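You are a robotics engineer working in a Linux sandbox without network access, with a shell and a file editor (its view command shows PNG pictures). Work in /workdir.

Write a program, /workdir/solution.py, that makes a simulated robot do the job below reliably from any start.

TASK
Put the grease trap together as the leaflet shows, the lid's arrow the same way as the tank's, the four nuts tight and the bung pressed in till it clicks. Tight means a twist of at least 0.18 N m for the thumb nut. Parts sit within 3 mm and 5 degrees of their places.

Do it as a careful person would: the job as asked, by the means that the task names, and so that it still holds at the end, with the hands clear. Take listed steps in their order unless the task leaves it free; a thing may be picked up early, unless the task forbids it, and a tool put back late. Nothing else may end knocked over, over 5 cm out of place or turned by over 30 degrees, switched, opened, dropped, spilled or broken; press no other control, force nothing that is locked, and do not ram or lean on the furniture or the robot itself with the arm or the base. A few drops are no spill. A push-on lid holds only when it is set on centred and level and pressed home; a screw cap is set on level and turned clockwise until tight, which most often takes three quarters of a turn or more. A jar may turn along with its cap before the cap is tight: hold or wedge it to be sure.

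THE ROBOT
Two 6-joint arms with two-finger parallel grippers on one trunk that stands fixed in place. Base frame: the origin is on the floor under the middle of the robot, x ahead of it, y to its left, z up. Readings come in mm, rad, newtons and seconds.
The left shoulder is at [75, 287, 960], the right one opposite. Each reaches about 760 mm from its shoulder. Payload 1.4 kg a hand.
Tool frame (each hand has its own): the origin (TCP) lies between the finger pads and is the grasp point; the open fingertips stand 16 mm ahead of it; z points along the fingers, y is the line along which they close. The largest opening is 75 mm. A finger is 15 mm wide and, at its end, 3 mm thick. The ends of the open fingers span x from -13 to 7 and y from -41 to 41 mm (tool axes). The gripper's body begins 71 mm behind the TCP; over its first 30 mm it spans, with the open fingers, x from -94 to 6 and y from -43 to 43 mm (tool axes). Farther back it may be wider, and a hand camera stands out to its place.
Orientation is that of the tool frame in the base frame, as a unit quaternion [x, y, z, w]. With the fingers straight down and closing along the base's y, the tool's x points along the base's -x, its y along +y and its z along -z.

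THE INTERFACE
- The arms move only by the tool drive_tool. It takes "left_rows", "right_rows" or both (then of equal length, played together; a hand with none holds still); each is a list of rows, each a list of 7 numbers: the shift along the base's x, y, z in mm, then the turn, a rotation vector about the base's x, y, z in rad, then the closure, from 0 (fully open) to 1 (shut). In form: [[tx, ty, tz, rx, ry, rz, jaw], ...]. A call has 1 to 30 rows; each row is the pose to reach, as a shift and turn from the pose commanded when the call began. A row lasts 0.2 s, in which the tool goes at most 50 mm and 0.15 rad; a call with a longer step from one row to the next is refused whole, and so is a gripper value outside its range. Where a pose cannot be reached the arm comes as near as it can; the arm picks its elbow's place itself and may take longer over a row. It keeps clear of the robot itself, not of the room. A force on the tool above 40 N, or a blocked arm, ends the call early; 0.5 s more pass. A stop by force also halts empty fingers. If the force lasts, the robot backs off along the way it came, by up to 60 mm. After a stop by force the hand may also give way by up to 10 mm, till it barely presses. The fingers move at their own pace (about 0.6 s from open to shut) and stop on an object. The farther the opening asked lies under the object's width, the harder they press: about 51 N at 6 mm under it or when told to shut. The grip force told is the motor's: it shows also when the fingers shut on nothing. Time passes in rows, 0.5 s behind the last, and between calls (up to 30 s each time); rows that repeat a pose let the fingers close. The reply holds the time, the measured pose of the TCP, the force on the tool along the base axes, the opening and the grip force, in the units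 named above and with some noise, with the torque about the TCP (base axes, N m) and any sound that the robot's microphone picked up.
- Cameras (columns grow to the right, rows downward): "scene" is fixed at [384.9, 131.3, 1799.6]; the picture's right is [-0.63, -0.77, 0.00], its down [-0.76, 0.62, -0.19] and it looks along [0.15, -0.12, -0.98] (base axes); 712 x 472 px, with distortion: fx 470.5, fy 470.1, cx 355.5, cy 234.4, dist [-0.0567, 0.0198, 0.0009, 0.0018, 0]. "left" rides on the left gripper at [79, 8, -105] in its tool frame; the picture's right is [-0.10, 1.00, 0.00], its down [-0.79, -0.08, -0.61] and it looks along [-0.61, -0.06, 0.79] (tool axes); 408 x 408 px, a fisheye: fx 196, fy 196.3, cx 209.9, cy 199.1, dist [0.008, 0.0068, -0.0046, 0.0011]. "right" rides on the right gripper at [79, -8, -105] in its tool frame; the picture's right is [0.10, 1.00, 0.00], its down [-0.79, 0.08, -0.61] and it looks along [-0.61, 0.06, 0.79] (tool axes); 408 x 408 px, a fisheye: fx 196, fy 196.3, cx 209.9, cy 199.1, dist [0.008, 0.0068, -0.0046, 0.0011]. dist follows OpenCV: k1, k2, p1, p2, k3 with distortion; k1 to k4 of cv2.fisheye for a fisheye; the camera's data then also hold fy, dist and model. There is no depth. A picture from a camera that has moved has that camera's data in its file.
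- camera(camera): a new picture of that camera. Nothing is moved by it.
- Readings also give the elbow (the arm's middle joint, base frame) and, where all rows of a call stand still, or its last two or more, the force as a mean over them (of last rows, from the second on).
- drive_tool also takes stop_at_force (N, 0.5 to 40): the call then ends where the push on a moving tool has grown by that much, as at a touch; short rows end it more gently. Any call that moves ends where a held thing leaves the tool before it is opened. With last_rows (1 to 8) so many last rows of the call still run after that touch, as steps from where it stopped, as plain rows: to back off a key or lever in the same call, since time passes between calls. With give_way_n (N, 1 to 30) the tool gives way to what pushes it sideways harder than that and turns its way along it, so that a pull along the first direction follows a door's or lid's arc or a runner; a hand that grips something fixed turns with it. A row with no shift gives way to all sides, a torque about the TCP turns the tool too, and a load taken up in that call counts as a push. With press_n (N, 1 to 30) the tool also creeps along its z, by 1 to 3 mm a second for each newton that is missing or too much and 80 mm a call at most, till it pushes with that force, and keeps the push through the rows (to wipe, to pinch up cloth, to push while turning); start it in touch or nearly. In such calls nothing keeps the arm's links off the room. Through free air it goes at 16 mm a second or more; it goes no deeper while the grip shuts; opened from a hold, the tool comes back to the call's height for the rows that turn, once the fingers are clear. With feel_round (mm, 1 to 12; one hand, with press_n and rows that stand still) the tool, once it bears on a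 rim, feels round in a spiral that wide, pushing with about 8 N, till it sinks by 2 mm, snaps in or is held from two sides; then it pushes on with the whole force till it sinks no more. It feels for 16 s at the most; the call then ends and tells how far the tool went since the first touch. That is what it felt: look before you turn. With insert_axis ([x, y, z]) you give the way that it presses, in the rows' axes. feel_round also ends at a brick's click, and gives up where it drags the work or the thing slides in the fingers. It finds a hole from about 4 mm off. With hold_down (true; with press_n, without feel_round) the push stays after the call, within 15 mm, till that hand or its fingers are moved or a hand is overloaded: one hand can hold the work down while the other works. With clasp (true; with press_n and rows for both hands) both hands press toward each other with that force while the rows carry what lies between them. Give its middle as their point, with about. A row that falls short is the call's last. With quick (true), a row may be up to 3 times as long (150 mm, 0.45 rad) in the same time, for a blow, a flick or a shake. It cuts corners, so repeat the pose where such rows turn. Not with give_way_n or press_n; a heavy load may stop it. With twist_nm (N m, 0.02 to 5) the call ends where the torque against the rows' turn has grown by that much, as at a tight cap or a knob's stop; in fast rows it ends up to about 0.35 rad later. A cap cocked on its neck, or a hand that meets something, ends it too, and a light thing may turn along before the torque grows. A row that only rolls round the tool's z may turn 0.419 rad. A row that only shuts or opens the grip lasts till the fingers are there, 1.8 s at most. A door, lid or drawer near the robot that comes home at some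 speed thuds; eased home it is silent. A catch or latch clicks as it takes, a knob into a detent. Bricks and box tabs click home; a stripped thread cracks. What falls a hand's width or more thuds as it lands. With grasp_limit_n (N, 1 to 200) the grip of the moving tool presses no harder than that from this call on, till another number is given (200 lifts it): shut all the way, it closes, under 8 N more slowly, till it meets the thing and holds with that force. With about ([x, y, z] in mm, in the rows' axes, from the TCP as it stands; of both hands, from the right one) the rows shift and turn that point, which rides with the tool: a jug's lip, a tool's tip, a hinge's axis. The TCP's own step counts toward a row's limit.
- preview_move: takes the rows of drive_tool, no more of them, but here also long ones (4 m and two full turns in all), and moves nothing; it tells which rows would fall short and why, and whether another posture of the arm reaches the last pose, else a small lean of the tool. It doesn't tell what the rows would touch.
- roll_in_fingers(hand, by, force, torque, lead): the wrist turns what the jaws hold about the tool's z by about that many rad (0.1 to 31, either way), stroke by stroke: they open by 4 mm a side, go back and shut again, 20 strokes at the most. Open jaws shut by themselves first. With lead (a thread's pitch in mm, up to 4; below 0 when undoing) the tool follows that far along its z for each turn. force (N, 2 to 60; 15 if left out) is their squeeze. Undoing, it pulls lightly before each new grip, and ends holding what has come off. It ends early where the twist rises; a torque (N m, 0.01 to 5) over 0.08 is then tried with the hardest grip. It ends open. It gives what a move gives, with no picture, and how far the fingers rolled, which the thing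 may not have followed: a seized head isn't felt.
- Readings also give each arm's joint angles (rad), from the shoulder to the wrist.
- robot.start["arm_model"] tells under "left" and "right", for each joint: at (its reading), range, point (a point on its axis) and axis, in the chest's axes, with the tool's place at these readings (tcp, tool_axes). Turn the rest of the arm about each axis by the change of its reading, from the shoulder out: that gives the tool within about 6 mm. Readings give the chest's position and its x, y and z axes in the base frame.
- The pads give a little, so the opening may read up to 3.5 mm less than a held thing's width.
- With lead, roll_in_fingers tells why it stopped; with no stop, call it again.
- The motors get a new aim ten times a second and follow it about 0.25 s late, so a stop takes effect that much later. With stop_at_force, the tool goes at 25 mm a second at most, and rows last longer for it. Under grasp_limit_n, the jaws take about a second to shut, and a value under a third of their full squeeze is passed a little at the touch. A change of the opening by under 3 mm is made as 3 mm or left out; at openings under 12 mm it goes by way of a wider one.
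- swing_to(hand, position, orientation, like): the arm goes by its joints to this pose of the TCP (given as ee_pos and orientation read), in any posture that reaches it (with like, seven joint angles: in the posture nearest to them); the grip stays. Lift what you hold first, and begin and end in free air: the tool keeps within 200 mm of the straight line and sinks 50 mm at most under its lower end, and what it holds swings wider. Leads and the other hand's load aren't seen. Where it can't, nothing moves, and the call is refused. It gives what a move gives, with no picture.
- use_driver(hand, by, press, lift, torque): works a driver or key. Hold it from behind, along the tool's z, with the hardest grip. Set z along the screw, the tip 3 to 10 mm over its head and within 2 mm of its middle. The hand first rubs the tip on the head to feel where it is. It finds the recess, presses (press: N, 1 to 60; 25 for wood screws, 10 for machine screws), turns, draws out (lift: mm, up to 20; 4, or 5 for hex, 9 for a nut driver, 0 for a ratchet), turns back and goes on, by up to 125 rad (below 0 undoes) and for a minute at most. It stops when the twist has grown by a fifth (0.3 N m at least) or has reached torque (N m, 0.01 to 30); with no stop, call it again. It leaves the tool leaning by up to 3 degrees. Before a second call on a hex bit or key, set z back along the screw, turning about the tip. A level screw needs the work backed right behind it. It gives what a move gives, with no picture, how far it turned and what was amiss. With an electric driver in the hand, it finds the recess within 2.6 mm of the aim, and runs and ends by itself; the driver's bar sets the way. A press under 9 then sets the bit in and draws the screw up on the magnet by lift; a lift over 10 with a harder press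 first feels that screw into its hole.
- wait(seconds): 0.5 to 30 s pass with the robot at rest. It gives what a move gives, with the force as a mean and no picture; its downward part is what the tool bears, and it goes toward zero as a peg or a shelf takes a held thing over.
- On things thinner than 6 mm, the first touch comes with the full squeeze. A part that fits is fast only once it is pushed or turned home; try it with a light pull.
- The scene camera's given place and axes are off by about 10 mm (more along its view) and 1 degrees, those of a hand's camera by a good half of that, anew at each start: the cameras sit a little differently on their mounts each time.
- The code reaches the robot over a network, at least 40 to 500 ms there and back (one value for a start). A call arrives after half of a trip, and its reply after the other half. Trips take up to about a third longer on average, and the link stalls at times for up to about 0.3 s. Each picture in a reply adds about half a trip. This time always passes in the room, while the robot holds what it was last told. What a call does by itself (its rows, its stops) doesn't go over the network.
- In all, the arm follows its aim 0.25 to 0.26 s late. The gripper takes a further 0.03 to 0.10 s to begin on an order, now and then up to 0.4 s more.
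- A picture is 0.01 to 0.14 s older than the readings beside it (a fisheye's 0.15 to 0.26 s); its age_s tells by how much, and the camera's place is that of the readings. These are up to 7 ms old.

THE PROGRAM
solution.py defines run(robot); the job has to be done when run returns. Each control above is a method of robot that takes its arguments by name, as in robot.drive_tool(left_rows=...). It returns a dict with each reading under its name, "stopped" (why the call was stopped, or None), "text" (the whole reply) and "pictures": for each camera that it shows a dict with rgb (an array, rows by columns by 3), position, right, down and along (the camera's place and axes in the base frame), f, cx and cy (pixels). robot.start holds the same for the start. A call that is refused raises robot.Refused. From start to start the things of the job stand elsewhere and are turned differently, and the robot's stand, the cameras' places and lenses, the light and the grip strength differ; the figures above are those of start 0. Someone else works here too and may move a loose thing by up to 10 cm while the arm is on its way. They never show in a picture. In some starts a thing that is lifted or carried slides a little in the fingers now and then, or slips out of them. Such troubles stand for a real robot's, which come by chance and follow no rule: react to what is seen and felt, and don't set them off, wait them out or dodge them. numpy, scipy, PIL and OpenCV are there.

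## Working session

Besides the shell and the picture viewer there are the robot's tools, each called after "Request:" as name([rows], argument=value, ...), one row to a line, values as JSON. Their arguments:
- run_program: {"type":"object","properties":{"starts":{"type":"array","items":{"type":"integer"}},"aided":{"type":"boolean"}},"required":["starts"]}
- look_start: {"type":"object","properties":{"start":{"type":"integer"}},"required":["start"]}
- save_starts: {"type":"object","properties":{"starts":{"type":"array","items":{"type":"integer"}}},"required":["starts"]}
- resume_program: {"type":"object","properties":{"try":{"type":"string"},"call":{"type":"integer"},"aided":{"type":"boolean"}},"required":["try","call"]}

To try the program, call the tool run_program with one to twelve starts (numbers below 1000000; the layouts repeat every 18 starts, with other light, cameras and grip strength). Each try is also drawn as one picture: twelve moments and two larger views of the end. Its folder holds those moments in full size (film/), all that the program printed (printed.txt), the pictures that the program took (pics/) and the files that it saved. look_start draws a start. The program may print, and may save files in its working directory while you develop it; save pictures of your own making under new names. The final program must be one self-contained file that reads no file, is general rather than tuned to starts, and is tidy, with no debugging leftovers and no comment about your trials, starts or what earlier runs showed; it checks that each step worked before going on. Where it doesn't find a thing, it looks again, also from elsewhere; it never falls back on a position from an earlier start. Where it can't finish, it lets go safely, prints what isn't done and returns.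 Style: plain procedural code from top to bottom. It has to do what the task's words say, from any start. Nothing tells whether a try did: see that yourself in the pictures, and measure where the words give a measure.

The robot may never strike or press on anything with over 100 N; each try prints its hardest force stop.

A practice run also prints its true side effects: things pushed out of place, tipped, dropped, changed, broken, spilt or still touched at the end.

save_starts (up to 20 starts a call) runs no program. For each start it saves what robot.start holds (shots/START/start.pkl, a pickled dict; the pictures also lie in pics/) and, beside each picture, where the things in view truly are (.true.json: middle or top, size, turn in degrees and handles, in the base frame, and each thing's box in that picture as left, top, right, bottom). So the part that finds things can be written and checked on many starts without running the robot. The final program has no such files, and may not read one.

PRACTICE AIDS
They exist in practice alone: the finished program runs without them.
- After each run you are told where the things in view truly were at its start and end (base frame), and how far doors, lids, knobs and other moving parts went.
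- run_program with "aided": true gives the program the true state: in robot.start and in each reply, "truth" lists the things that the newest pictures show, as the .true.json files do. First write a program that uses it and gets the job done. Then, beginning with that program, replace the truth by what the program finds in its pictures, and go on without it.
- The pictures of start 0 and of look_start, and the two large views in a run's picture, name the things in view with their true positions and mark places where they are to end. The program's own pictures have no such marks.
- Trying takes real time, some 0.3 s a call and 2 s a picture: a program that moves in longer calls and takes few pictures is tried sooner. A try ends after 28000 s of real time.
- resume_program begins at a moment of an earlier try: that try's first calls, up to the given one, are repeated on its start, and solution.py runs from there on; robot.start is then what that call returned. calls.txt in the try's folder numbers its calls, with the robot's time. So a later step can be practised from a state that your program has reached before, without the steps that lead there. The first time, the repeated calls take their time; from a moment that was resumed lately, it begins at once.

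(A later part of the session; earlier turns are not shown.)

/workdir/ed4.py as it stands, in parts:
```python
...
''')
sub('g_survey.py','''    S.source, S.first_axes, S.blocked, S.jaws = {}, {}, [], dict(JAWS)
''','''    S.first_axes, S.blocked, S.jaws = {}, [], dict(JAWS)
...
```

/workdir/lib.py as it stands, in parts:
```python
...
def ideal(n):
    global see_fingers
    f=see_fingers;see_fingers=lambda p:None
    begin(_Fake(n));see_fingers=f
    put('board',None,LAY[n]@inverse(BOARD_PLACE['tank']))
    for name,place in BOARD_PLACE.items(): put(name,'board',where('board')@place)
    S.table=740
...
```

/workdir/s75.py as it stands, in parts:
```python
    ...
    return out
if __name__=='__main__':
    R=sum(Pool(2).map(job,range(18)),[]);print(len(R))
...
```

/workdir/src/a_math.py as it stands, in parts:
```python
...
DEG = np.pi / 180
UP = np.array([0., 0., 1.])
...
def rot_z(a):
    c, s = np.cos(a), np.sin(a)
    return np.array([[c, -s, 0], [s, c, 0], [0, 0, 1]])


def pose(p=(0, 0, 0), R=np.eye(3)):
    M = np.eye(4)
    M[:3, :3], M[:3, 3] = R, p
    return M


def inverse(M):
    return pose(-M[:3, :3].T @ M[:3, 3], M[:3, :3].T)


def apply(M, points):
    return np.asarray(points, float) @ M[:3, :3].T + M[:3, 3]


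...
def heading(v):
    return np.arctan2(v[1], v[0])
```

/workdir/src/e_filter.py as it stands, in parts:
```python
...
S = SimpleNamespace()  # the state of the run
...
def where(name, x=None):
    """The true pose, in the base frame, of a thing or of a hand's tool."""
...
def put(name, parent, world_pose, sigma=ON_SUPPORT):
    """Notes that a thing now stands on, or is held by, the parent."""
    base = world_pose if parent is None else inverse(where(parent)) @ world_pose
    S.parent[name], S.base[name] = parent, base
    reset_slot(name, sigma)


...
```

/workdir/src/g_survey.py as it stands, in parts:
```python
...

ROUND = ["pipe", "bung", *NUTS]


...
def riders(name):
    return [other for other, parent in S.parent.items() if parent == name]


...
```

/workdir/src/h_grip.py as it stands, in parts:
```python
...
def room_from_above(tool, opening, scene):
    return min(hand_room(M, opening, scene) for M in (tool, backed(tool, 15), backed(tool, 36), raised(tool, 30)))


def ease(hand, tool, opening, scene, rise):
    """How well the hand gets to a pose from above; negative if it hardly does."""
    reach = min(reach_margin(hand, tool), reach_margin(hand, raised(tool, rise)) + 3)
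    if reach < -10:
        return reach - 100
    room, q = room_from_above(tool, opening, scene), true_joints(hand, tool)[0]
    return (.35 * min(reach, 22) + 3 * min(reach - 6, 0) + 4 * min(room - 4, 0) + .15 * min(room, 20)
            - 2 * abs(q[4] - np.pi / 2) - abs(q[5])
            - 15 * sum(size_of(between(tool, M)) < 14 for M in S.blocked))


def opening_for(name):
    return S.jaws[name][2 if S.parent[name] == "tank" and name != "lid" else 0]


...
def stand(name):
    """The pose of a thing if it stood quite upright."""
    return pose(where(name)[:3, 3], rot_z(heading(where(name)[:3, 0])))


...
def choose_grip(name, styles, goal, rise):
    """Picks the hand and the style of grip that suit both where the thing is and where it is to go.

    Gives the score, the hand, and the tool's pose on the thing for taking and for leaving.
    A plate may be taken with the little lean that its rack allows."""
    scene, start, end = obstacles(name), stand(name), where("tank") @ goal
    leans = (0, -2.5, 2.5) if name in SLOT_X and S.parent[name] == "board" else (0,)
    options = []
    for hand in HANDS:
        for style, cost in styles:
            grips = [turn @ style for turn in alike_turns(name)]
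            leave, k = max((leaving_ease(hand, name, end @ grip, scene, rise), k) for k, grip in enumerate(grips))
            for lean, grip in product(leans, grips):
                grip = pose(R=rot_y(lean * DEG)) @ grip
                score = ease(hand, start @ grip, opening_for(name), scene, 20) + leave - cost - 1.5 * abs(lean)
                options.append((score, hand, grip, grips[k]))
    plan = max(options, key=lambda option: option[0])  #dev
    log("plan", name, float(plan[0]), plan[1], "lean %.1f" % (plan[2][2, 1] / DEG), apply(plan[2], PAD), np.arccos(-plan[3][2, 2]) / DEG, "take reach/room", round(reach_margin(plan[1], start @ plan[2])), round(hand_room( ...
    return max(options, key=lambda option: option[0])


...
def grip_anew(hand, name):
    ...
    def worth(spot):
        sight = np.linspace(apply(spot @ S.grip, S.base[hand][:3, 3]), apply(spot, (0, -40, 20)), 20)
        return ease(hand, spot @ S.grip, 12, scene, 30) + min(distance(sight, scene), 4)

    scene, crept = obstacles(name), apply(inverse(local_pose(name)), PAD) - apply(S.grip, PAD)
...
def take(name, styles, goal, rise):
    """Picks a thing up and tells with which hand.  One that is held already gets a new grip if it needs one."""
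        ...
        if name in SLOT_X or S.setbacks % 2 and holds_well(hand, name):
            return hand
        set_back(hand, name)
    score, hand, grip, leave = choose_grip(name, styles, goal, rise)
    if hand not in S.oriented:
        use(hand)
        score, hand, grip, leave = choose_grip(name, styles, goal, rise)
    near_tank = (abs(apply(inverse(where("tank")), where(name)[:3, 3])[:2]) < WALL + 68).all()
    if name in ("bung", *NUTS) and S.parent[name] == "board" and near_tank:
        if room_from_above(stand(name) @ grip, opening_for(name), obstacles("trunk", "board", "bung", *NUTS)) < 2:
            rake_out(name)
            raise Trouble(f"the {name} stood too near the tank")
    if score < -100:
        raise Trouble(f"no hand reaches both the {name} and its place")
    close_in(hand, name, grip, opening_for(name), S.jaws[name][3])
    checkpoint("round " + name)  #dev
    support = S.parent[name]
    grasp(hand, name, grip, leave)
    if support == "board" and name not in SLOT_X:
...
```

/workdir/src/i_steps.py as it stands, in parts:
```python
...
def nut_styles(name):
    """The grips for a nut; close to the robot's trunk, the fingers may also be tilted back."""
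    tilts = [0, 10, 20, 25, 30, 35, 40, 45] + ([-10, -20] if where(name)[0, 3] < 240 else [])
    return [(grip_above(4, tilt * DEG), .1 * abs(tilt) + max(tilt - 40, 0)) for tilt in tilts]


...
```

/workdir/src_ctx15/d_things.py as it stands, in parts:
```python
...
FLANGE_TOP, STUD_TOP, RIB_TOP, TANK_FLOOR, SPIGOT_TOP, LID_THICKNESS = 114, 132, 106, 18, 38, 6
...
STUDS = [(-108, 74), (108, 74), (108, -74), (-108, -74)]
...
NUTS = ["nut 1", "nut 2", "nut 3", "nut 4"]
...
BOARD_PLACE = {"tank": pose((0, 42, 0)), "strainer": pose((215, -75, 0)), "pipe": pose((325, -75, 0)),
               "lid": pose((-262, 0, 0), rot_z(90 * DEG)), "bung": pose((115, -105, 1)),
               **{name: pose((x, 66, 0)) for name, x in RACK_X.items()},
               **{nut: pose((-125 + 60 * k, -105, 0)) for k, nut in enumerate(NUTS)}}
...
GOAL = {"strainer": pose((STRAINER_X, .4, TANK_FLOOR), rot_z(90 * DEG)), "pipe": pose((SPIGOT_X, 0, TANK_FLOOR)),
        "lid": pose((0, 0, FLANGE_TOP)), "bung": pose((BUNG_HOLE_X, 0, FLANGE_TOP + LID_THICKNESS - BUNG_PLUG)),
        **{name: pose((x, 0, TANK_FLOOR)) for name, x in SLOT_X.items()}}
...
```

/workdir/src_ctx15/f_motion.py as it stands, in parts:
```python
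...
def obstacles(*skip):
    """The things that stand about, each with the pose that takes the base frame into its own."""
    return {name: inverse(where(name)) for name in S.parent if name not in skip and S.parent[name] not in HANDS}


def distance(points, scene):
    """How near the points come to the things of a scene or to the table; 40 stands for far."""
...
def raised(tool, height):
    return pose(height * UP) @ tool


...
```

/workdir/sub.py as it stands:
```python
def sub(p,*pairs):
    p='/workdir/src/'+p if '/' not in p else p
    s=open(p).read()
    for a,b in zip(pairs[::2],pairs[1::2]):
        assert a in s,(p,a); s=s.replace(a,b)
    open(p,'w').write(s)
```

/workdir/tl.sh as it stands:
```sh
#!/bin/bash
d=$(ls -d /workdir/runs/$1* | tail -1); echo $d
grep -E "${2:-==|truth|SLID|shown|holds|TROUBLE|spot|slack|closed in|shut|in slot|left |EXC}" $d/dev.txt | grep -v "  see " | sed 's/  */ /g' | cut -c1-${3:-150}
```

```bash
cd /workdir && grep -n "def rake_out" -A34 src/h_grip.py | grep -n "#dev" | cut -c1-160; cat > s70.py <<'E'
import sys,time
exec(open('lib.py').read())
def log(*a): pass
def checkpoint(*a): pass
def scene_for(tank_xy,yaw,on=(0,1,2),closed=True):
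    ideal(3)
    put('board',None,pose((*tank_xy,752),rot_z(yaw*DEG))@inverse(BOARD_PLACE['tank']))
    for name,place in BOARD_PLACE.items(): put(name,'board',where('board')@place)
    for name in GOAL:
        if name!='bung': put(name,'tank',where('tank')@GOAL[name])
    for k in on: put(NUTS[k],'tank',where('tank')@pose((*STUDS[k],120)))
    S.closed=True;S.oriented=['left','right'];S.setbacks=0
if __name__=='__main__':
    scene_for((480,370),-51)
    name='nut 4';goal=raised(pose((*STUDS[3],STUD_TOP)),-7)
    for x,y in [(100,-94),(100,-100),(95,-90),(103,-81),(80,-94),(40,-94),(0,-100),(120,-100),(130,-90),(100,-110),(0,-110),(0,-120)]:
        put(name,'board',where('tank')@pose((x,y,0)));t=time.time()
        score,hand,grip,leave=choose_grip(name,nut_styles(name),goal,25);tool=stand(name)@grip;T=inverse(where('tank'))@tool
        r0=room_from_above(tool,42,obstacles('trunk','board','bung',*NUTS));r1=room_from_above(tool,42,obstacles('trunk','board','bung',name))
        v=distance(np.linspace(apply(tool,S.base[hand][:3,3]),apply(stand(name),(0,0,18)),30),obstacles('trunk','board',name))
        print((x,y),hand,'score %.1f tilt %.0f camdir %.0f room old %.1f new %.1f view %.1f  %.1fs'%(score,np.arccos(-T[2,2])/DEG,heading(T[:3,0])/DEG,r0,r1,v,time.time()-t))
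E
export OMP_NUM_THREADS=1 OPENBLAS_NUM_THREADS=1; python3 s70.py
```

```text
18:357-            options[-1] += ((side, turn, tilt, lean, depth, round(reach), round(room, 1)),)  #dev
21:360-    log("rake", spot, *[(round(o[0], 1), o[1], o[3]) for o in sorted(options, key=lambda option: -option[0])[:2]])  #dev
22:361-    options = [o[:3] for o in options]  #dev
32:371-    tell(name)  #dev
(100, -94) left score -15.9 tilt 0 camdir 105 room old -2.6 new -2.6 view -1.6  1.3s
(100, -100) left score 5.3 tilt 0 camdir 105 room old 2.3 new 2.3 view -1.6  1.2s
(95, -90) left score -23.6 tilt 0 camdir -135 room old -5.8 new -5.8 view 25.5  1.2s
(103, -81) left score -15.0 tilt 0 camdir -150 room old -3.2 new -3.7 view 16.5  1.2s
(80, -94) left score -21.7 tilt 10 camdir 150 room old -4.7 new -4.7 view -0.9  1.2s
(40, -94) left score -14.3 tilt 0 camdir 135 room old -3.2 new -3.2 view -4.6  1.2s
(0, -100) left score -14.1 tilt 0 camdir 150 room old -3.2 new -3.2 view -1.6  1.2s
(120, -100) left score 8.9 tilt 0 camdir 105 room old 3.2 new 2.7 view -1.6  1.2s
(130, -90) left score 9.3 tilt 0 camdir 165 room old 2.3 new 2.3 view -1.6  1.3s
(100, -110) left score 8.5 tilt 0 camdir 120 room old 2.3 new 2.3 view -1.6  1.3s
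(0, -110) left score -14.1 tilt 0 camdir 150 room old -3.2 new -3.2 view -1.6  1.2s
(0, -120) left score 10.3 tilt 0 camdir 120 room old 3.6 new 3.6 view -1.6  1.2s
```

```bash
cd /workdir && python3 - <<'E'
from sub import sub
sub('h_grip.py','''def ease(hand, tool, opening, scene, rise):''','''def view_room(hand, tool, point, scene):
    """How near the line of sight from the hand's camera to a point comes to the things of a scene."""
    return distance(np.linspace(apply(tool, S.base[hand][:3, 3]), point, 30), scene)


def blind(hand, name, tool, scene):
    """Whether the hand's camera would lose sight of a small thing that stands on the board."""
    return name in SMALL and S.parent[name] == "board" and view_room(hand, tool, apply(stand(name), 12 * UP), scene) < 2


def ease(hand, tool, opening, scene, rise):''',
'''                options.append((score, hand, grip, grips[k]))
''','''                options.append((score - 40 * blind(hand, name, start @ grip, scene), hand, grip, grips[k]))
''',
'''        sight = np.linspace(apply(spot @ S.grip, S.base[hand][:3, 3]), apply(spot, (0, -40, 20)), 20)
        return ease(hand, spot @ S.grip, 12, scene, 30) + min(distance(sight, scene), 4)
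''','''        view = view_room(hand, spot @ S.grip, apply(spot, (0, -40, 20)), scene)
        return ease(hand, spot @ S.grip, 12, scene, 30) + min(view, 4)
''',
'''    if name in ("bung", *NUTS) and S.parent[name] == "board" and near_tank:
        if room_from_above(stand(name) @ grip, opening_for(name), obstacles("trunk", "board", "bung", *NUTS)) < 2:
''','''    if name in SMALL and S.parent[name] == "board" and near_tank:
        tool, scene = stand(name) @ grip, obstacles("trunk", "board", *set(SMALL) & set(riders("board")))
        if room_from_above(tool, opening_for(name), scene) < 2 or blind(hand, name, tool, scene):
''')
sub('g_survey.py','''ROUND = ["pipe", "bung", *NUTS]
''','''SMALL = ["bung", *NUTS]
ROUND = ["pipe", *SMALL]
''')
E
cat > s71.py <<'E'
exec(open('s70.py').read().split("if __name__")[0])
class Stop(Exception): pass
def use(hand): raise Stop(hand)
info={}
def log(*a): info[a[0]]=a[1:]
def close_in(hand,name,grip,*a):
    tool=stand(name)@grip;T=inverse(where('tank'))@tool;sc=obstacles('trunk','board',name)
    raise Stop('t%.0f r%.0f v%.0f'%(np.arccos(-T[2,2])/DEG,room_from_above(tool,42,sc),view_room(hand,tool,apply(stand(name),12*UP),sc)))
lay={'a':((480,370),-51),'b':((445,-15),-87),'c':((575,-50),-92)}[sys.argv[1]]
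scene_for(*lay)
name='nut 4';goal=raised(pose((*STUDS[3],STUD_TOP)),-7)
xs=[-165,-140,-110,-60,0,60,100,125,150,175]
print('      '+''.join('%-14d'%x for x in xs))
for y in [-50,-80,-90,-100,-110,-120,-130]:
    row=[]
    for x in xs:
        put(name,'board',where('tank')@pose((x,y,0)));info.clear()
        if abs(x)<124 and y>-78: row.append('-');continue
        put('bung','board',where('board')@(BOARD_PLACE['bung'] if np.hypot(x-115,y+147)>32 else pose((50,-105,1))))
        try: take(name,nut_styles(name),goal,25)
        except Stop as e: row.append('RAKE r%.0f'%info['rake'][1][2][-1] if 'rake' in info else str(e))
        except Trouble as e: row.append('!'+str(e)[:12])
    print('%5d '%y+''.join('%-14s'%r for r in row),flush=True)
E
export OMP_NUM_THREADS=1 OPENBLAS_NUM_THREADS=1; (python3 s71.py a > v/a.txt 2>&1 & python3 s71.py b > v/b.txt 2>&1; wait); cat v/a.txt v/b.txt
```

```text
      -165          -140          -110          -60           0             60            100           125           150           175           
  -50 t0 r3 v3      RAKE r3       -             -             -             -             -             RAKE r-0      RAKE r3       t10 r2 v18    
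  -80 t0 r4 v24     RAKE r2       RAKE r1       RAKE r1       RAKE r1       RAKE r1       RAKE r1       RAKE r4       t0 r3 v5      t10 r4 v24    
  -90 t0 r4 v24     t0 r4 v10     RAKE r2       RAKE r4       RAKE r5       RAKE r4       RAKE r4       RAKE r3       t0 r4 v14     t10 r4 v24    
 -100 t0 r4 v24     t0 r4 v19     RAKE r1       RAKE r4       RAKE r6       RAKE r4       RAKE r4       RAKE r4       t0 r5 v23     t10 r4 v24    
 -110 t0 r4 v24     t0 r4 v24     RAKE r4       RAKE r4       RAKE r3       RAKE r5       RAKE r5       RAKE r4       t0 r5 v24     t0 r5 v24     
 -120 t0 r3 v24     t0 r6 v24     RAKE r3       t45 r3 v24    t45 r3 v24    t45 r3 v24    t45 r3 v24    t40 r3 v24    t0 r5 v19     t0 r5 v24     
 -130 t0 r4 v24     t0 r6 v24     t0 r4 v23     t0 r2 v3      t40 r4 v24    t40 r4 v24    t40 r4 v24    t40 r4 v24    t0 r4 v14     t0 r11 v24    
      -165          -140          -110          -60           0             60            100           125           150           175           
  -50 t0 r3 v3      RAKE r4       -             -             -             -             -             RAKE r1       RAKE r4       t35 r4 v24    
  -80 t0 r4 v24     RAKE r5       RAKE r2       RAKE r1       RAKE r1       RAKE r1       RAKE r1       RAKE r4       t45 r3 v24    t20 r4 v24    
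  -90 t0 r4 v24     t45 r3 v24    RAKE r3       RAKE r4       RAKE r4       RAKE r3       RAKE r3       RAKE r4       t45 r4 v24    t20 r4 v24    
 -100 t0 r4 v24     t45 r3 v24    RAKE r2       RAKE r4       RAKE r3       RAKE r3       RAKE r3       RAKE r3       t40 r4 v24    t20 r4 v24    
 -110 t0 r4 v24     t45 r3 v24    RAKE r4       RAKE r4       RAKE r4       RAKE r4       RAKE r3       RAKE r4       t35 r3 v24    t20 r4 v24    
 -120 t0 r3 v24     t0 r4 v24     t0 r4 v13     RAKE r4       RAKE r4       RAKE r4       RAKE r3       t0 r3 v9      t35 r5 v24    t30 r5 v11    
 -130 t0 r4 v24     t0 r4 v24     t0 r4 v23     t0 r2 v3      RAKE r4       RAKE r4       RAKE r5       t0 r3 v9      t20 r3 v6     t25 r7 v13    
```

```bash
cd /workdir && python3 - <<'E'
from sub import sub
sub('h_grip.py','apply(stand(name), 12 * UP), scene) < 2','apply(stand(name), 12 * UP), scene) < 5')
E
python3 build.py final && awk 'length>120' solution.py | wc -l; python3 build.py dev/full.py
```

```text
0
```

Request:
run_program(starts=[219,230,231,232,233,234,235,236,237,238,239,240], aided=true)

```text
start 219: the program ran to its end; ended at 1186 s after 781 calls; force stops 0; side effects: none; picture: runs/080_start219/film.png
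truly, at the start (base frame, mm): grease trap tank middle [480.0, 370.0, 818.0], turned -51.0 degrees; perforated screen middle [682.0, 161.0, 797.0], turned -51.0 degrees; arched baffle middle [619.0, 238.0, 798.0], turned -51.0 degrees; low weir middle [651.0, 200.0, 788.0], turned -51.0 degrees; crumb strainer middle [526.0, 129.0, 798.0], turned 39.0 degrees; outlet pipe middle [596.0, 44.0, 792.0], turned -51.0 degrees; trap lid middle [281.0, 545.0, 768.0], turned 39.0 degrees; thumb nut middle [287.0, 373.0, 761.0], turned -51.0 degrees; thumb nut middle [325.0, 327.0, 761.0], turned -51.0 degrees; thumb nut middle [363.0, 280.0, 761.0], turned -51.0 degrees; thumb nut middle [401.0, 234.0, 761.0], turned -51.0 degrees; inspection bung middle [439.0, 188.0, 765.0], turned -51.0 degrees; white parts board middle [447.0, 343.0, 754.0], turned -51.0 degrees; tart middle [200.0, 741.0, 754.0], turned -168.0 degrees; grease trap leaflet middle [600.0, 668.0, 873.0], turned -37.0 degrees; tart middle [260.0, 801.0, 754.0], turned -54.0 degrees
truly, at the end (base frame, mm): grease trap tank middle [479.0, 370.0, 818.0], turned -51.0 degrees; trap lid middle [480.0, 370.0, 881.0], turned -51.0 degrees; thumb nut middle [491.0, 239.0, 880.0], turned 24.0 degrees; thumb nut middle [354.0, 406.0, 880.0], turned -24.0 degrees; thumb nut middle [605.0, 333.0, 880.0], turned -52.0 degrees; thumb nut middle [468.0, 500.0, 880.0], turned -24.0 degrees; inspection bung middle [531.0, 308.0, 877.0], turned -21.0 degrees; white parts board middle [447.0, 343.0, 754.0], turned -51.0 degrees; grease trap leaflet middle [600.0, 668.0, 873.0], turned -37.0 degrees
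nut 4: tightened with 0.34 N m
nut 3: tightened with 0.51 N m
nut 1: tightened with 0.35 N m
nut 2: tightened with 0.65 N m
The grease trap is put together.

start 230: the program ran to its end; ended at 1546 s after 807 calls; force stops 0; side effects: none; picture: runs/080_start230/film.png
truly, at the start (base frame, mm): grease trap tank middle [472.0, 393.0, 818.0], turned -37.0 degrees; perforated screen middle [719.0, 240.0, 797.0], turned -37.0 degrees; arched baffle middle [638.0, 299.0, 798.0], turned -37.0 degrees; low weir middle [679.0, 270.0, 788.0], turned -37.0 degrees; crumb strainer middle [575.0, 171.0, 798.0], turned 53.0 degrees; outlet pipe middle [663.0, 106.0, 792.0], turned -37.0 degrees; trap lid middle [236.0, 516.0, 768.0], turned 53.0 degrees; thumb nut middle [284.0, 350.0, 761.0], turned -37.0 degrees; thumb nut middle [332.0, 314.0, 761.0], turned -37.0 degrees; thumb nut middle [380.0, 278.0, 761.0], turned -37.0 degrees; thumb nut middle [428.0, 242.0, 761.0], turned -37.0 degrees; inspection bung middle [476.0, 207.0, 765.0], turned -37.0 degrees; white parts board middle [447.0, 360.0, 754.0], turned -37.0 degrees
truly, at the end (base frame, mm): grease trap tank middle [471.0, 393.0, 818.0], turned -37.0 degrees; trap lid middle [472.0, 394.0, 881.0], turned -37.0 degrees; thumb nut middle [340.0, 399.0, 880.0], turned -23.0 degrees; thumb nut middle [514.0, 269.0, 880.0], turned -53.0 degrees; thumb nut middle [602.0, 388.0, 880.0], turned -53.0 degrees; thumb nut middle [429.0, 517.0, 880.0], turned -31.0 degrees; inspection bung middle [536.0, 346.0, 877.0], turned -7.0 degrees; white parts board middle [447.0, 360.0, 754.0], turned -37.0 degrees
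centring the strainer: the strainer stands aside of its place
nut 4: tightened with 0.51 N m
nut 3: tightened with 0.49 N m
nut 2: tightened with 0.46 N m
nut 1: tightened with 0.44 N m
The grease trap is put together.

start 231: the program ran to its end; ended at 1322 s after 854 calls; force stops 0; side effects: none; picture: runs/080_start231/film.png
truly, at the start (base frame, mm): grease trap tank middle [451.0, 365.0, 818.0], turned -46.0 degrees; perforated screen middle [670.0, 173.0, 797.0], turned -46.0 degrees; arched baffle middle [601.0, 245.0, 798.0], turned -46.0 degrees; low weir middle [636.0, 209.0, 788.0], turned -46.0 degrees; crumb strainer middle [517.0, 129.0, 798.0], turned 44.0 degrees; outlet pipe middle [594.0, 50.0, 792.0], turned -46.0 degrees; trap lid middle [239.0, 524.0, 768.0], turned 44.0 degrees; thumb nut middle [259.0, 352.0, 761.0], turned -46.0 degrees; thumb nut middle [300.0, 309.0, 761.0], turned -46.0 degrees; thumb nut middle [342.0, 266.0, 761.0], turned -46.0 degrees; thumb nut middle [384.0, 223.0, 761.0], turned -46.0 degrees; inspection bung middle [426.0, 180.0, 765.0], turned -46.0 degrees; white parts board middle [421.0, 336.0, 754.0], turned -46.0 degrees
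truly, at the end (base frame, mm): grease trap tank middle [451.0, 365.0, 818.0], turned -46.0 degrees; trap lid middle [451.0, 364.0, 881.0], turned -46.0 degrees; thumb nut middle [473.0, 236.0, 880.0], turned -41.0 degrees; thumb nut middle [323.0, 391.0, 880.0], turned -32.0 degrees; thumb nut middle [579.0, 339.0, 880.0], turned -45.0 degrees; thumb nut middle [429.0, 494.0, 880.0], turned -19.0 degrees; inspection bung middle [507.0, 307.0, 877.0], turned 74.0 degrees; white parts board middle [421.0, 335.0, 754.0], turned -46.0 degrees; tart middle [200.0, 741.0, 754.0], turned -168.0 degrees
nut 4: tightened with 0.34 N m
nut 3: tightened with 0.37 N m
nut 1: tightened with 0.52 N m
nut 2: tightened with 0.36 N m
The grease trap is put together.

start 232: the program ran to its end; ended at 1327 s after 781 calls; force stops 0; side effects: none; picture: runs/080_start232/film.png
truly, at the start (base frame, mm): grease trap tank middle [489.0, 391.0, 818.0], turned -48.0 degrees; perforated screen middle [702.0, 193.0, 797.0], turned -48.0 degrees; arched baffle middle [635.0, 267.0, 798.0], turned -48.0 degrees; low weir middle [668.0, 230.0, 788.0], turned -48.0 degrees; crumb strainer middle [547.0, 154.0, 798.0], turned 42.0 degrees; outlet pipe middle [621.0, 72.0, 792.0], turned -48.0 degrees; trap lid middle [281.0, 556.0, 768.0], turned 42.0 degrees; thumb nut middle [296.0, 385.0, 761.0], turned -48.0 degrees; thumb nut middle [336.0, 340.0, 761.0], turned -48.0 degrees; thumb nut middle [377.0, 296.0, 761.0], turned -48.0 degrees; thumb nut middle [417.0, 252.0, 761.0], turned -48.0 degrees; inspection bung middle [458.0, 207.0, 765.0], turned -48.0 degrees; white parts board middle [458.0, 363.0, 754.0], turned -48.0 degrees; tart middle [200.0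, 741.0, 754.0], turned -168.0 degrees
truly, at the end (base frame, mm): grease trap tank middle [488.0, 391.0, 818.0], turned -48.0 degrees; trap lid middle [489.0, 392.0, 881.0], turned -48.0 degrees; thumb nut middle [361.0, 421.0, 880.0], turned -44.0 degrees; thumb nut middle [506.0, 262.0, 880.0], turned -47.0 degrees; thumb nut middle [616.0, 361.0, 880.0], turned -51.0 degrees; thumb nut middle [470.0, 521.0, 880.0], turned -22.0 degrees; inspection bung middle [542.0, 333.0, 877.0], turned -17.0 degrees; white parts board middle [458.0, 363.0, 754.0], turned -48.0 degrees; grease trap leaflet middle [620.0, 603.0, 873.0], turned -43.0 degrees; tart middle [200.0, 741.0, 754.0], turned -168.0 degrees
nut 4: tightened with 0.39 N m
nut 3: tightened with 0.57 N m
nut 2: tightened with 0.48 N m
nut 1: tightened with 0.54 N m
The grease trap is put together.

start 233: the program ran to its end; ended at 1315 s after 780 calls; force stops 0; side effects: none; picture: runs/080_start233/film.png
truly, at the start (base frame, mm): grease trap tank middle [450.0, 365.0, 818.0], turned -42.0 degrees; perforated screen middle [682.0, 190.0, 797.0], turned -42.0 degrees; arched baffle middle [608.0, 256.0, 798.0], turned -42.0 degrees; low weir middle [645.0, 223.0, 788.0], turned -42.0 degrees; crumb strainer middle [533.0, 134.0, 798.0], turned 48.0 degrees; outlet pipe middle [615.0, 61.0, 792.0], turned -42.0 degrees; trap lid middle [226.0, 507.0, 768.0], turned 48.0 degrees; thumb nut middle [259.0, 338.0, 761.0], turned -42.0 degrees; thumb nut middle [303.0, 298.0, 761.0], turned -42.0 degrees; thumb nut middle [348.0, 258.0, 761.0], turned -42.0 degrees; thumb nut middle [393.0, 218.0, 761.0], turned -42.0 degrees; inspection bung middle [438.0, 178.0, 765.0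], turned -42.0 degrees; white parts board middle [422.0, 333.0, 754.0], turned -42.0 degrees
truly, at the end (base frame, mm): grease trap tank middle [449.0, 365.0, 818.0], turned -42.0 degrees; trap lid middle [450.0, 364.0, 881.0], turned -42.0 degrees; thumb nut middle [320.0, 381.0, 880.0], turned -12.0 degrees; thumb nut middle [481.0, 238.0, 880.0], turned -114.0 degrees; thumb nut middle [418.0, 492.0, 880.0], turned -46.0 degrees; thumb nut middle [579.0, 348.0, 880.0], turned -42.0 degrees; inspection bung middle [510.0, 311.0, 877.0], turned 93.0 degrees; white parts board middle [422.0, 333.0, 754.0], turned -42.0 degrees; tart middle [200.0, 741.0, 754.0], turned -168.0 degrees
lid: the lid has moved
nut 3: tightened with 0.56 N m
nut 4: tightened with 0.42 N m
nut 2: tightened with 0.48 N m
nut 1: tightened with 0.52 N m
The grease trap is put together.

start 234: the program ran to its end; ended at 1485 s after 1027 calls; force stops 0; side effects: none; picture: runs/080_start234/film.png
truly, at the start (base frame, mm): grease trap tank middle [565.0, -80.0, 818.0], turned -93.0 degrees; perforated screen middle [576.0, -371.0, 797.0], turned -93.0 degrees; arched baffle middle [580.0, -271.0, 798.0], turned -93.0 degrees; low weir middle [578.0, -321.0, 788.0], turned -93.0 degrees; crumb strainer middle [438.0, -290.0, 798.0], turned -3.0 degrees; outlet pipe middle [433.0, -400.0, 792.0], turned -93.0 degrees; trap lid middle [534.0, 183.0, 768.0], turned -3.0 degrees; thumb nut middle [423.0, 51.0, 761.0], turned -93.0 degrees; thumb nut middle [421.0, -9.0, 761.0], turned -93.0 degrees; thumb nut middle [418.0, -69.0, 761.0], turned -93.0 degrees; thumb nut middle [415.0, -129.0, 761.0], turned -93.0 degrees; inspection bung middle [413.0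, -189.0, 765.0], turned -93.0 degrees; white parts board middle [523.0, -78.0, 754.0], turned -93.0 degrees
truly, at the end (base frame, mm): grease trap tank middle [564.0, -64.0, 818.0], turned -94.0 degrees; trap lid middle [565.0, -65.0, 881.0], turned -94.0 degrees; thumb nut middle [498.0, 49.0, 880.0], turned -108.0 degrees; thumb nut middle [483.0, -167.0, 880.0], turned 151.0 degrees; thumb nut middle [631.0, -177.0, 880.0], turned -141.0 degrees; thumb nut middle [645.0, 39.0, 880.0], turned -167.0 degrees; inspection bung middle [560.0, -144.0, 877.0], turned -93.0 degrees
pipe: the pipe has shifted in the fingers
nut 4: tightened with 0.47 N m
nut 3: tightened with 0.39 N m
nut 2: tightened with 0.38 N m
near left nut: the nut 1 has moved
nut 1: tightened with 0.22 N m
The grease trap is put together.

start 235: the program ran to its end; ended at 1311 s after 793 calls; force stops 0; side effects: none; picture: runs/080_start235/film.png
truly, at the start (base frame, mm): grease trap tank middle [463.0, 373.0, 818.0], turned -46.0 degrees; perforated screen middle [682.0, 182.0, 797.0], turned -46.0 degrees; arched baffle middle [613.0, 254.0, 798.0], turned -46.0 degrees; low weir middle [648.0, 218.0, 788.0], turned -46.0 degrees; crumb strainer middle [529.0, 137.0, 798.0], turned 44.0 degrees; outlet pipe middle [606.0, 59.0, 792.0], turned -46.0 degrees; trap lid middle [250.0, 531.0, 768.0], turned 44.0 degrees; thumb nut middle [270.0, 360.0, 761.0], turned -46.0 degrees; thumb nut middle [312.0, 317.0, 761.0], turned -46.0 degrees; thumb nut middle [354.0, 274.0, 761.0], turned -46.0 degrees; thumb nut middle [396.0, 231.0, 761.0], turned -46.0 degrees; inspection bung middle [438.0, 188.0, 765.0], turned -46.0 degrees; white parts board middle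 [433.0, 344.0, 754.0], turned -46.0 degrees
truly, at the end (base frame, mm): grease trap tank middle [463.0, 373.0, 818.0], turned -46.0 degrees; trap lid middle [462.0, 373.0, 881.0], turned -46.0 degrees; thumb nut middle [334.0, 399.0, 880.0], turned -31.0 degrees; thumb nut middle [485.0, 244.0, 880.0], turned -106.0 degrees; thumb nut middle [591.0, 347.0, 880.0], turned -42.0 degrees; thumb nut middle [440.0, 502.0, 880.0], turned -79.0 degrees; inspection bung middle [518.0, 316.0, 877.0], turned -104.0 degrees; white parts board middle [433.0, 344.0, 754.0], turned -46.0 degrees
far left nut: the left arm was stopped: stopped in row 10 (left hand): the held thing left the tool; the commanded pose is now the measured one
nut 4: tightened with 0.35 N m
nut 3: tightened with 0.48 N m
nut 2: tightened with 0.50 N m
nut 1: tightened with 0.48 N m
The grease trap is put together.

start 236: the program ran to its end; ended at 1211 s after 762 calls; force stops 0; side effects: none; picture: runs/080_start236/film.png
truly, at the start (base frame, mm): grease trap tank middle [470.0, 382.0, 818.0], turned -41.0 degrees; perforated screen middle [703.0, 208.0, 797.0], turned -41.0 degrees; arched baffle middle [628.0, 275.0, 798.0], turned -41.0 degrees; low weir middle [666.0, 241.0, 788.0], turned -41.0 degrees; crumb strainer middle [554.0, 152.0, 798.0], turned 49.0 degrees; outlet pipe middle [637.0, 79.0, 792.0], turned -41.0 degrees; trap lid middle [246.0, 524.0, 768.0], turned 49.0 degrees; thumb nut middle [279.0, 354.0, 761.0], turned -41.0 degrees; thumb nut middle [324.0, 315.0, 761.0], turned -41.0 degrees; thumb nut middle [369.0, 275.0, 761.0], turned -41.0 degrees; thumb nut middle [414.0, 235.0, 761.0], turned -41.0 degrees; inspection bung middle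 [459.0, 196.0, 765.0], turned -41.0 degrees; white parts board middle [442.0, 351.0, 754.0], turned -41.0 degrees; grease trap leaflet middle [545.0, 650.0, 873.0], turned -48.0 degrees; tart middle [200.0, 741.0, 754.0], turned -168.0 degrees
truly, at the end (base frame, mm): grease trap tank middle [470.0, 382.0, 818.0], turned -41.0 degrees; trap lid middle [470.0, 382.0, 881.0], turned -42.0 degrees; thumb nut middle [340.0, 398.0, 880.0], turned -26.0 degrees; thumb nut middle [502.0, 255.0, 880.0], turned -51.0 degrees; thumb nut middle [600.0, 366.0, 880.0], turned -54.0 degrees; thumb nut middle [438.0, 509.0, 880.0], turned -13.0 degrees; inspection bung middle [530.0, 329.0, 877.0], turned -11.0 degrees; white parts board middle [442.0, 351.0, 754.0], turned -41.0 degrees; grease trap leaflet middle [545.0, 650.0, 873.0], turned -48.0 degrees
nut 4: tightened with 0.48 N m
nut 3: tightened with 0.55 N m
nut 2: tightened with 0.31 N m
nut 1: tightened with 0.54 N m
The grease trap is put together.

start 237: the program ran to its end; ended at 1301 s after 764 calls; force stops 0; side effects: none; picture: runs/080_start237/film.png
truly, at the start (base frame, mm): grease trap tank middle [480.0, 370.0, 818.0], turned -51.0 degrees; perforated screen middle [682.0, 161.0, 797.0], turned -51.0 degrees; arched baffle middle [619.0, 238.0, 798.0], turned -51.0 degrees; low weir middle [651.0, 200.0, 788.0], turned -51.0 degrees; crumb strainer middle [526.0, 129.0, 798.0], turned 39.0 degrees; outlet pipe middle [596.0, 44.0, 792.0], turned -51.0 degrees; trap lid middle [281.0, 545.0, 768.0], turned 39.0 degrees; thumb nut middle [287.0, 373.0, 761.0], turned -51.0 degrees; thumb nut middle [325.0, 327.0, 761.0], turned -51.0 degrees; thumb nut middle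 [363.0, 280.0, 761.0], turned -51.0 degrees; thumb nut middle [401.0, 234.0, 761.0], turned -51.0 degrees; inspection bung middle [439.0, 188.0, 765.0], turned -51.0 degrees; white parts board middle [447.0, 343.0, 754.0], turned -51.0 degrees; tart middle [200.0, 741.0, 754.0], turned -168.0 degrees
truly, at the end (base frame, mm): grease trap tank middle [479.0, 370.0, 818.0], turned -51.0 degrees; trap lid middle [480.0, 370.0, 881.0], turned -51.0 degrees; thumb nut middle [354.0, 406.0, 880.0], turned -31.0 degrees; thumb nut middle [491.0, 239.0, 880.0], turned -60.0 degrees; thumb nut middle [605.0, 333.0, 880.0], turned -57.0 degrees; thumb nut middle [468.0, 500.0, 880.0], turned -30.0 degrees; inspection bung middle [531.0, 308.0, 877.0], turned -21.0 degrees; white parts board middle [447.0, 343.0, 754.0], turned -51.0 degrees; tart middle [200.0, 741.0, 754.0], turned -168.0 degrees; grease trap leaflet middle [600.0, 668.0, 873.0], turned -37.0 degrees
nut 4: tightened with 0.42 N m
nut 3: tightened with 0.41 N m
nut 2: tightened with 0.43 N m
nut 1: tightened with 0.50 N m
The grease trap is put together.

start 238: the program ran to its end; ended at 1302 s after 844 calls; force stops 0; side effects: none; picture: runs/080_start238/film.png
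truly, at the start (base frame, mm): grease trap tank middle [446.0, 362.0, 818.0], turned -46.0 degrees; perforated screen middle [665.0, 171.0, 797.0], turned -46.0 degrees; arched baffle middle [595.0, 243.0, 798.0], turned -46.0 degrees; low weir middle [630.0, 207.0, 788.0], turned -46.0 degrees; crumb strainer middle [511.0, 127.0, 798.0], turned 44.0 degrees; outlet pipe middle [588.0, 48.0, 792.0], turned -46.0 degrees; trap lid middle [233.0, 521.0, 768.0], turned 44.0 degrees; thumb nut middle [253.0, 350.0, 761.0], turned -46.0 degrees; thumb nut middle [295.0, 307.0, 761.0], turned -46.0 degrees; thumb nut middle [337.0, 264.0, 761.0], turned -46.0 degrees; thumb nut middle [378.0, 221.0, 761.0], turned -46.0 degrees; inspection bung middle [420.0, 177.0, 765.0], turned -46.0 degrees; white parts board middle [415.0, 333.0, 754.0], turned -46.0 degrees; tart middle [200.0, 741.0, 754.0], turned -168.0 degrees
truly, at the end (base frame, mm): grease trap tank middle [446.0, 362.0, 818.0], turned -46.0 degrees; trap lid middle [445.0, 362.0, 881.0], turned -46.0 degrees; thumb nut middle [574.0, 336.0, 880.0], turned 82.0 degrees; thumb nut middle [317.0, 388.0, 880.0], turned -31.0 degrees; thumb nut middle [468.0, 233.0, 880.0], turned -63.0 degrees; thumb nut middle [423.0, 491.0, 880.0], turned -21.0 degrees; inspection bung middle [501.0, 305.0, 877.0], turned 74.0 degrees; white parts board middle [416.0, 333.0, 754.0], turned -46.0 degrees; tart middle [200.0, 741.0, 754.0], turned -168.0 degrees
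nut 4: tightened with 0.32 N m
nut 1: tightened with 0.28 N m
nut 3: tightened with 0.63 N m
nut 2: tightened with 0.43 N m
The grease trap is put together.

start 239: the program ran to its end; ended at 1661 s after 1007 calls; force stops 0; side effects: none; picture: runs/080_start239/film.png
truly, at the start (base frame, mm): grease trap tank middle [561.0, -44.0, 818.0], turned -90.0 degrees; perforated screen middle [585.0, -334.0, 797.0], turned -90.0 degrees; arched baffle middle [585.0, -234.0, 798.0], turned -90.0 degrees; low weir middle [585.0, -284.0, 788.0], turned -90.0 degrees; crumb strainer middle [444.0, -259.0, 798.0], turned 0.0 degrees; outlet pipe middle [444.0, -369.0, 792.0], turned -90.0 degrees; trap lid middle [519.0, 218.0, 768.0], turned 0.0 degrees; thumb nut middle [414.0, 81.0, 761.0], turned -90.0 degrees; thumb nut middle [414.0, 21.0, 761.0], turned -90.0 degrees; thumb nut middle [414.0, -39.0, 761.0], turned -90.0 degrees; thumb nut middle [414.0, -99.0, 761.0], turned -90.0 degrees; inspection bung middle [414.0, -159.0, 765.0], turned -90.0 degrees; white parts board middle [519.0, -44.0, 754.0], turned -90.0 degrees
truly, at the end (base frame, mm): grease trap tank middle [557.0, -41.0, 818.0], turned -93.0 degrees; trap lid middle [558.0, -42.0, 881.0], turned -93.0 degrees; thumb nut middle [626.0, -152.0, 880.0], turned -158.0 degrees; thumb nut middle [478.0, -145.0, 880.0], turned 148.0 degrees; thumb nut middle [488.0, 71.0, 880.0], turned -76.0 degrees; thumb nut middle [636.0, 64.0, 880.0], turned 174.0 degrees; inspection bung middle [554.0, -122.0, 877.0], turned -93.0 degrees
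nut 4: tightened with 0.52 N m
nut 1: tightened with 0.63 N m
nut 2: tightened with 0.53 N m
nut 3: tightened with 0.55 N m
The grease trap is put together.

start 240: the program ran to its end; ended at 1983 s after 1265 calls; force stops 0; side effects: gt bung is still touched; picture: runs/080_start240/film.png
truly, at the start (base frame, mm): grease trap tank middle [584.0, -67.0, 818.0], turned -95.0 degrees; perforated screen middle [583.0, -358.0, 797.0], turned -95.0 degrees; arched baffle middle [592.0, -258.0, 798.0], turned -95.0 degrees; low weir middle [588.0, -308.0, 788.0], turned -95.0 degrees; crumb strainer middle [449.0, -271.0, 798.0], turned -5.0 degrees; outlet pipe middle [440.0, -381.0, 792.0], turned -95.0 degrees; trap lid middle [564.0, 198.0, 768.0], turned -5.0 degrees; thumb nut middle [448.0, 70.0, 761.0], turned -95.0 degrees; thumb nut middle [443.0, 10.0, 761.0], turned -95.0 degrees; thumb nut middle [438.0, -50.0, 761.0], turned -95.0 degrees; thumb nut middle [433.0, -109.0, 761.0], turned -95.0 degrees; inspection bung middle [428.0, -169.0, 765.0], turned -95.0 degrees; white parts board middle [542.0, -63.0, 754.0], turned -95.0 degrees
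truly, at the end (base frame, mm): grease trap tank middle [577.0, -42.0, 818.0], turned -94.0 degrees; trap lid middle [578.0, -43.0, 881.0], turned -94.0 degrees; thumb nut middle [658.0, 60.0, 880.0], turned -160.0 degrees; thumb nut middle [511.0, 70.0, 880.0], turned -159.0 degrees; thumb nut middle [496.0, -145.0, 880.0], turned 163.0 degrees; thumb nut middle [644.0, -155.0, 880.0], turned -156.0 degrees; inspection bung middle [573.0, -123.0, 880.0], turned -75.0 degrees; white parts board middle [542.0, -63.0, 754.0], turned -95.0 degrees; grease trap leaflet middle [879.0, -91.0, 873.0], turned -105.0 degrees
far left nut: the nut 1 stood too near the tank
nut 1: tightened with 0.49 N m
nut 4: tightened with 0.44 N m
nut 3: tightened with 0.38 N m
nut 2: tightened with 0.55 N m
bung: the right arm was stopped: stopped in row 2 (right hand): the arm was blocked; the commanded pose is now the measured one
bung: the right arm was stopped: stopped in row 2 (right hand): the arm was blocked; the commanded pose is now the measured one
bung: the right arm was stopped: stopped in row 2 (right hand): the arm was blocked; the commanded pose is now the measured one
bung: the right arm was stopped: stopped in row 2 (right hand): the arm was blocked; the commanded pose is now the measured one
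bung: the right arm was stopped: stopped in row 2 (right hand): the arm was blocked; the commanded pose is now the measured one
bung: the right arm was stopped: stopped in row 2 (right hand): the arm was blocked; the commanded pose is now the measured one
EXC SystemExit()
```

```bash
cd /workdir && ./tl.sh 080_start240 "." 200 | grep -v "  see " | tail -62 | cut -c1-210
```

```text
[1240] truth bung [ 81.1 1.7 115.5] yaw 19.00 tilt 1 | belief [ 80. 0.8 115.5] yaw -0.1 tilt 0.5
[1240] press 16 [0.9 1.7 0. ] F [ 0.4 -1. 13.6] T [ 4. -2. 7.] open 16.40 grip 49.60 lag [ 5.8 97.6 57.2 217.5 4. 10.7]
[1241] !! stopped in row 2 (right hand): the arm was blocked; the commanded pose is now the measured one
[1241] TROUBLE bung the right arm was stopped: stopped in row 2 (right hand): the arm was blocked; the commanded pose is now the measured one
[1241] == trouble bung t=1957 real=1725
[1242] holds 1.38 [-0.1 0.5 21.4] 8.33 8.53
[1246] load bung (57 0.71 8.8 [ 0.2 -0.2 0.6 -0.2 -0.1 0. ]) (57 0.71 9.8 [ 0.3 -0.4 0.8 -0.2 -0.2 0. ])
[1246] load bung (57 0.71 8.8 [ 0.2 -0.2 0.6 -0.2 -0.1 0. ]) (58 0.69 10.1 [ 1.2 -1.8 1.4 -0.9 -0.5 0. ])
[1246] truth bung [ 80.3 -1.4 142.5] yaw 19.00 tilt 0 | belief [ 78.2 -2.2 142.7] yaw -0.0 tilt 0.8
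[1248] load bung (57 0.69 7.6 [ 0.4 -0.6 0.6 -0.3 -0.2 0. ]) (57 0.73 9.0 [ 0.4 -0.8 0.8 -0.3 -0.1 -0. ])
[1248] load bung (57 0.69 7.6 [ 0.4 -0.6 0.6 -0.3 -0.2 0. ]) (60 0.77 12.3 [ 1.7 -2.8 1.6 -1.5 -0.8 0. ])
[1248] truth bung [ 81.3 -1.3 123.5] yaw 19.00 tilt 0 | belief [ 80.2 -2.3 123.4] yaw -0.1 tilt 0.2
[1252] load bung (57 0.76 10.2 [ 0.3 -0.6 0.5 -0.3 -0.1 0. ]) (57 0.76 10.6 [ 0.3 -0.7 0.6 -0.3 -0.1 0. ])
[1252] load bung (57 0.76 10.2 [ 0.3 -0.6 0.5 -0.3 -0.1 0. ]) (60 0.78 12.9 [ 1.6 -2.6 1.2 -1.8 -1. 0. ])
[1252] truth bung [ 81.2 0.7 124.5] yaw 20.00 tilt 1 | belief [ 79.8 -0. 124.3] yaw 0.6 tilt 0.5
[1254] truth bung [ 81.2 -0.3 118.5] yaw 19.00 tilt 0 | belief [ 79.5 -1.5 118.5] yaw 0.1 tilt 0.2
[1254] press 1 [1.6 4.7 0. ] F [-1.4 -0.4 4. ] T [-4. 12. 2.] open 16.40 grip 49.90 lag [ -2.2 23.2 24.4 -10. 2.1 5.2]
[1256] truth bung [ 81.1 1.7 117.5] yaw 19.00 tilt 1 | belief [ 79.8 0.7 118.1] yaw -0.1 tilt 0.4
[1256] press 5 [0.8 4.3 0. ] F [-0.9 -0.4 6. ] T [-3. 9. -2.] open 16.40 grip 50.40 lag [-0.6 47.3 36.5 56.5 4.7 0.2]
[1258] truth bung [ 81.1 1.7 117.5] yaw 19.00 tilt 1 | belief [ 79.8 0.7 117.3] yaw -0.1 tilt 0.4
[1258] press 9 [0.8 3.5 0. ] F [-3.2 -1.2 9.6] T [ 0. -1. 1.] open 16.40 grip 49.80 lag [ 1.1 70.7 53. 117.6 2.1 -0.1]
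[1260] truth bung [ 81.1 1.7 115.5] yaw 19.00 tilt 0 | belief [ 79.5 0.6 115.9] yaw -0.0 tilt 0.1
[1260] press 12 [0.7 2.1 0. ] F [-1.6 -0.9 11. ] T [ 2. -1. -1.] open 16.40 grip 50.20 lag [ 0.4 78.9 61. 147.2 2.4 0.8]
[1262] truth bung [ 81.1 1.7 115.5] yaw 19.00 tilt 1 | belief [ 79.5 0.6 116. ] yaw 0.0 tilt 0.4
[1262] press 14 [0.9 2.2 0. ] F [ 4.4 2. 12.8] T [0. 3. 7.] open 16.40 grip 49.60 lag [ -0.5 75.1 73.3 185.2 1.4 3.7]
[1264] truth bung [ 81.1 1.7 115.5] yaw 19.00 tilt 0 | belief [ 80. 0.9 115.5] yaw -0.2 tilt 0.3
[1264] press 16 [0.9 1.7 0. ] F [-0.4 -0.4 12.8] T [ 4. -8. 6.] open 16.40 grip 50.40 lag [ 1.8 94.4 66.5 203.9 2.3 6.1]
[1265] !! stopped in row 2 (right hand): the arm was blocked; the commanded pose is now the measured one
[1265] TROUBLE bung the right arm was stopped: stopped in row 2 (right hand): the arm was blocked; the commanded pose is now the measured one
[1265] == trouble bung t=1982 real=1755
[1265] EXC (most recent call last):
 File "solution.py", line 2225, in attempt
 step(argument)
 ~~~~^^^^^^^^^^
 File "solution.py", line 2194, in fit_bung
 if press_home(hand, name, place):
 ~~~~~~~~~~^^^^^^^^^^^^^^^^^^^
 File "solution.py", line 2173, in press_home
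 drive(hand, pressing(hand, [tool_for(name, raised(place, 1))] * 2, -force * UP, where(name)[:3, 3]))
 ~~~~~^^^^^^^^^^^^^^^^^^^^^^^^^^^^^^^^^^^^^^^^^^^^^^^^^^^^^^^^^^^^^^^^^^^^^^^^^^^^^^^^^^^^^^^^^^^^^^^
 File "solution.py", line 918, in drive
 raise Trouble(f"the {hand} arm was stopped: {reply['stopped']}")
<run_path>.Trouble: the right arm was stopped: stopped in row 2 (right hand): the arm was blocked; the commanded pose is now the measured one
During handling of the above exception, another exception occurred:
Traceback (most recent call last):
 File "solution.py", line 2323, in run
 try: main(robot)
 ~~~~^^^^^^^
 File "solution.py", line 2256, in run
 while steps and attempt(*steps[0]):
 ~~~~~~~^^^^^^^^^^^
 File "solution.py", line 2335, in attempt
 S.step=what; r=_att0(what,*a)
 ~~~~~^^^^^^^^^
 File "solution.py", line 2231, in attempt
 checkpoint("trouble " + what) #dev
 ~~~~~~~~~~^^^^^^^^^^^^^^^^^^^
 File "solution.py", line 2342, in checkpoint
 if DEV.get('stop')==label or DEV['nt']>=DEV.get('troubles',99): raise SystemExit
 ^^^^^^^^^^^^^^^^
SystemExit
[1265] end real=1755
```

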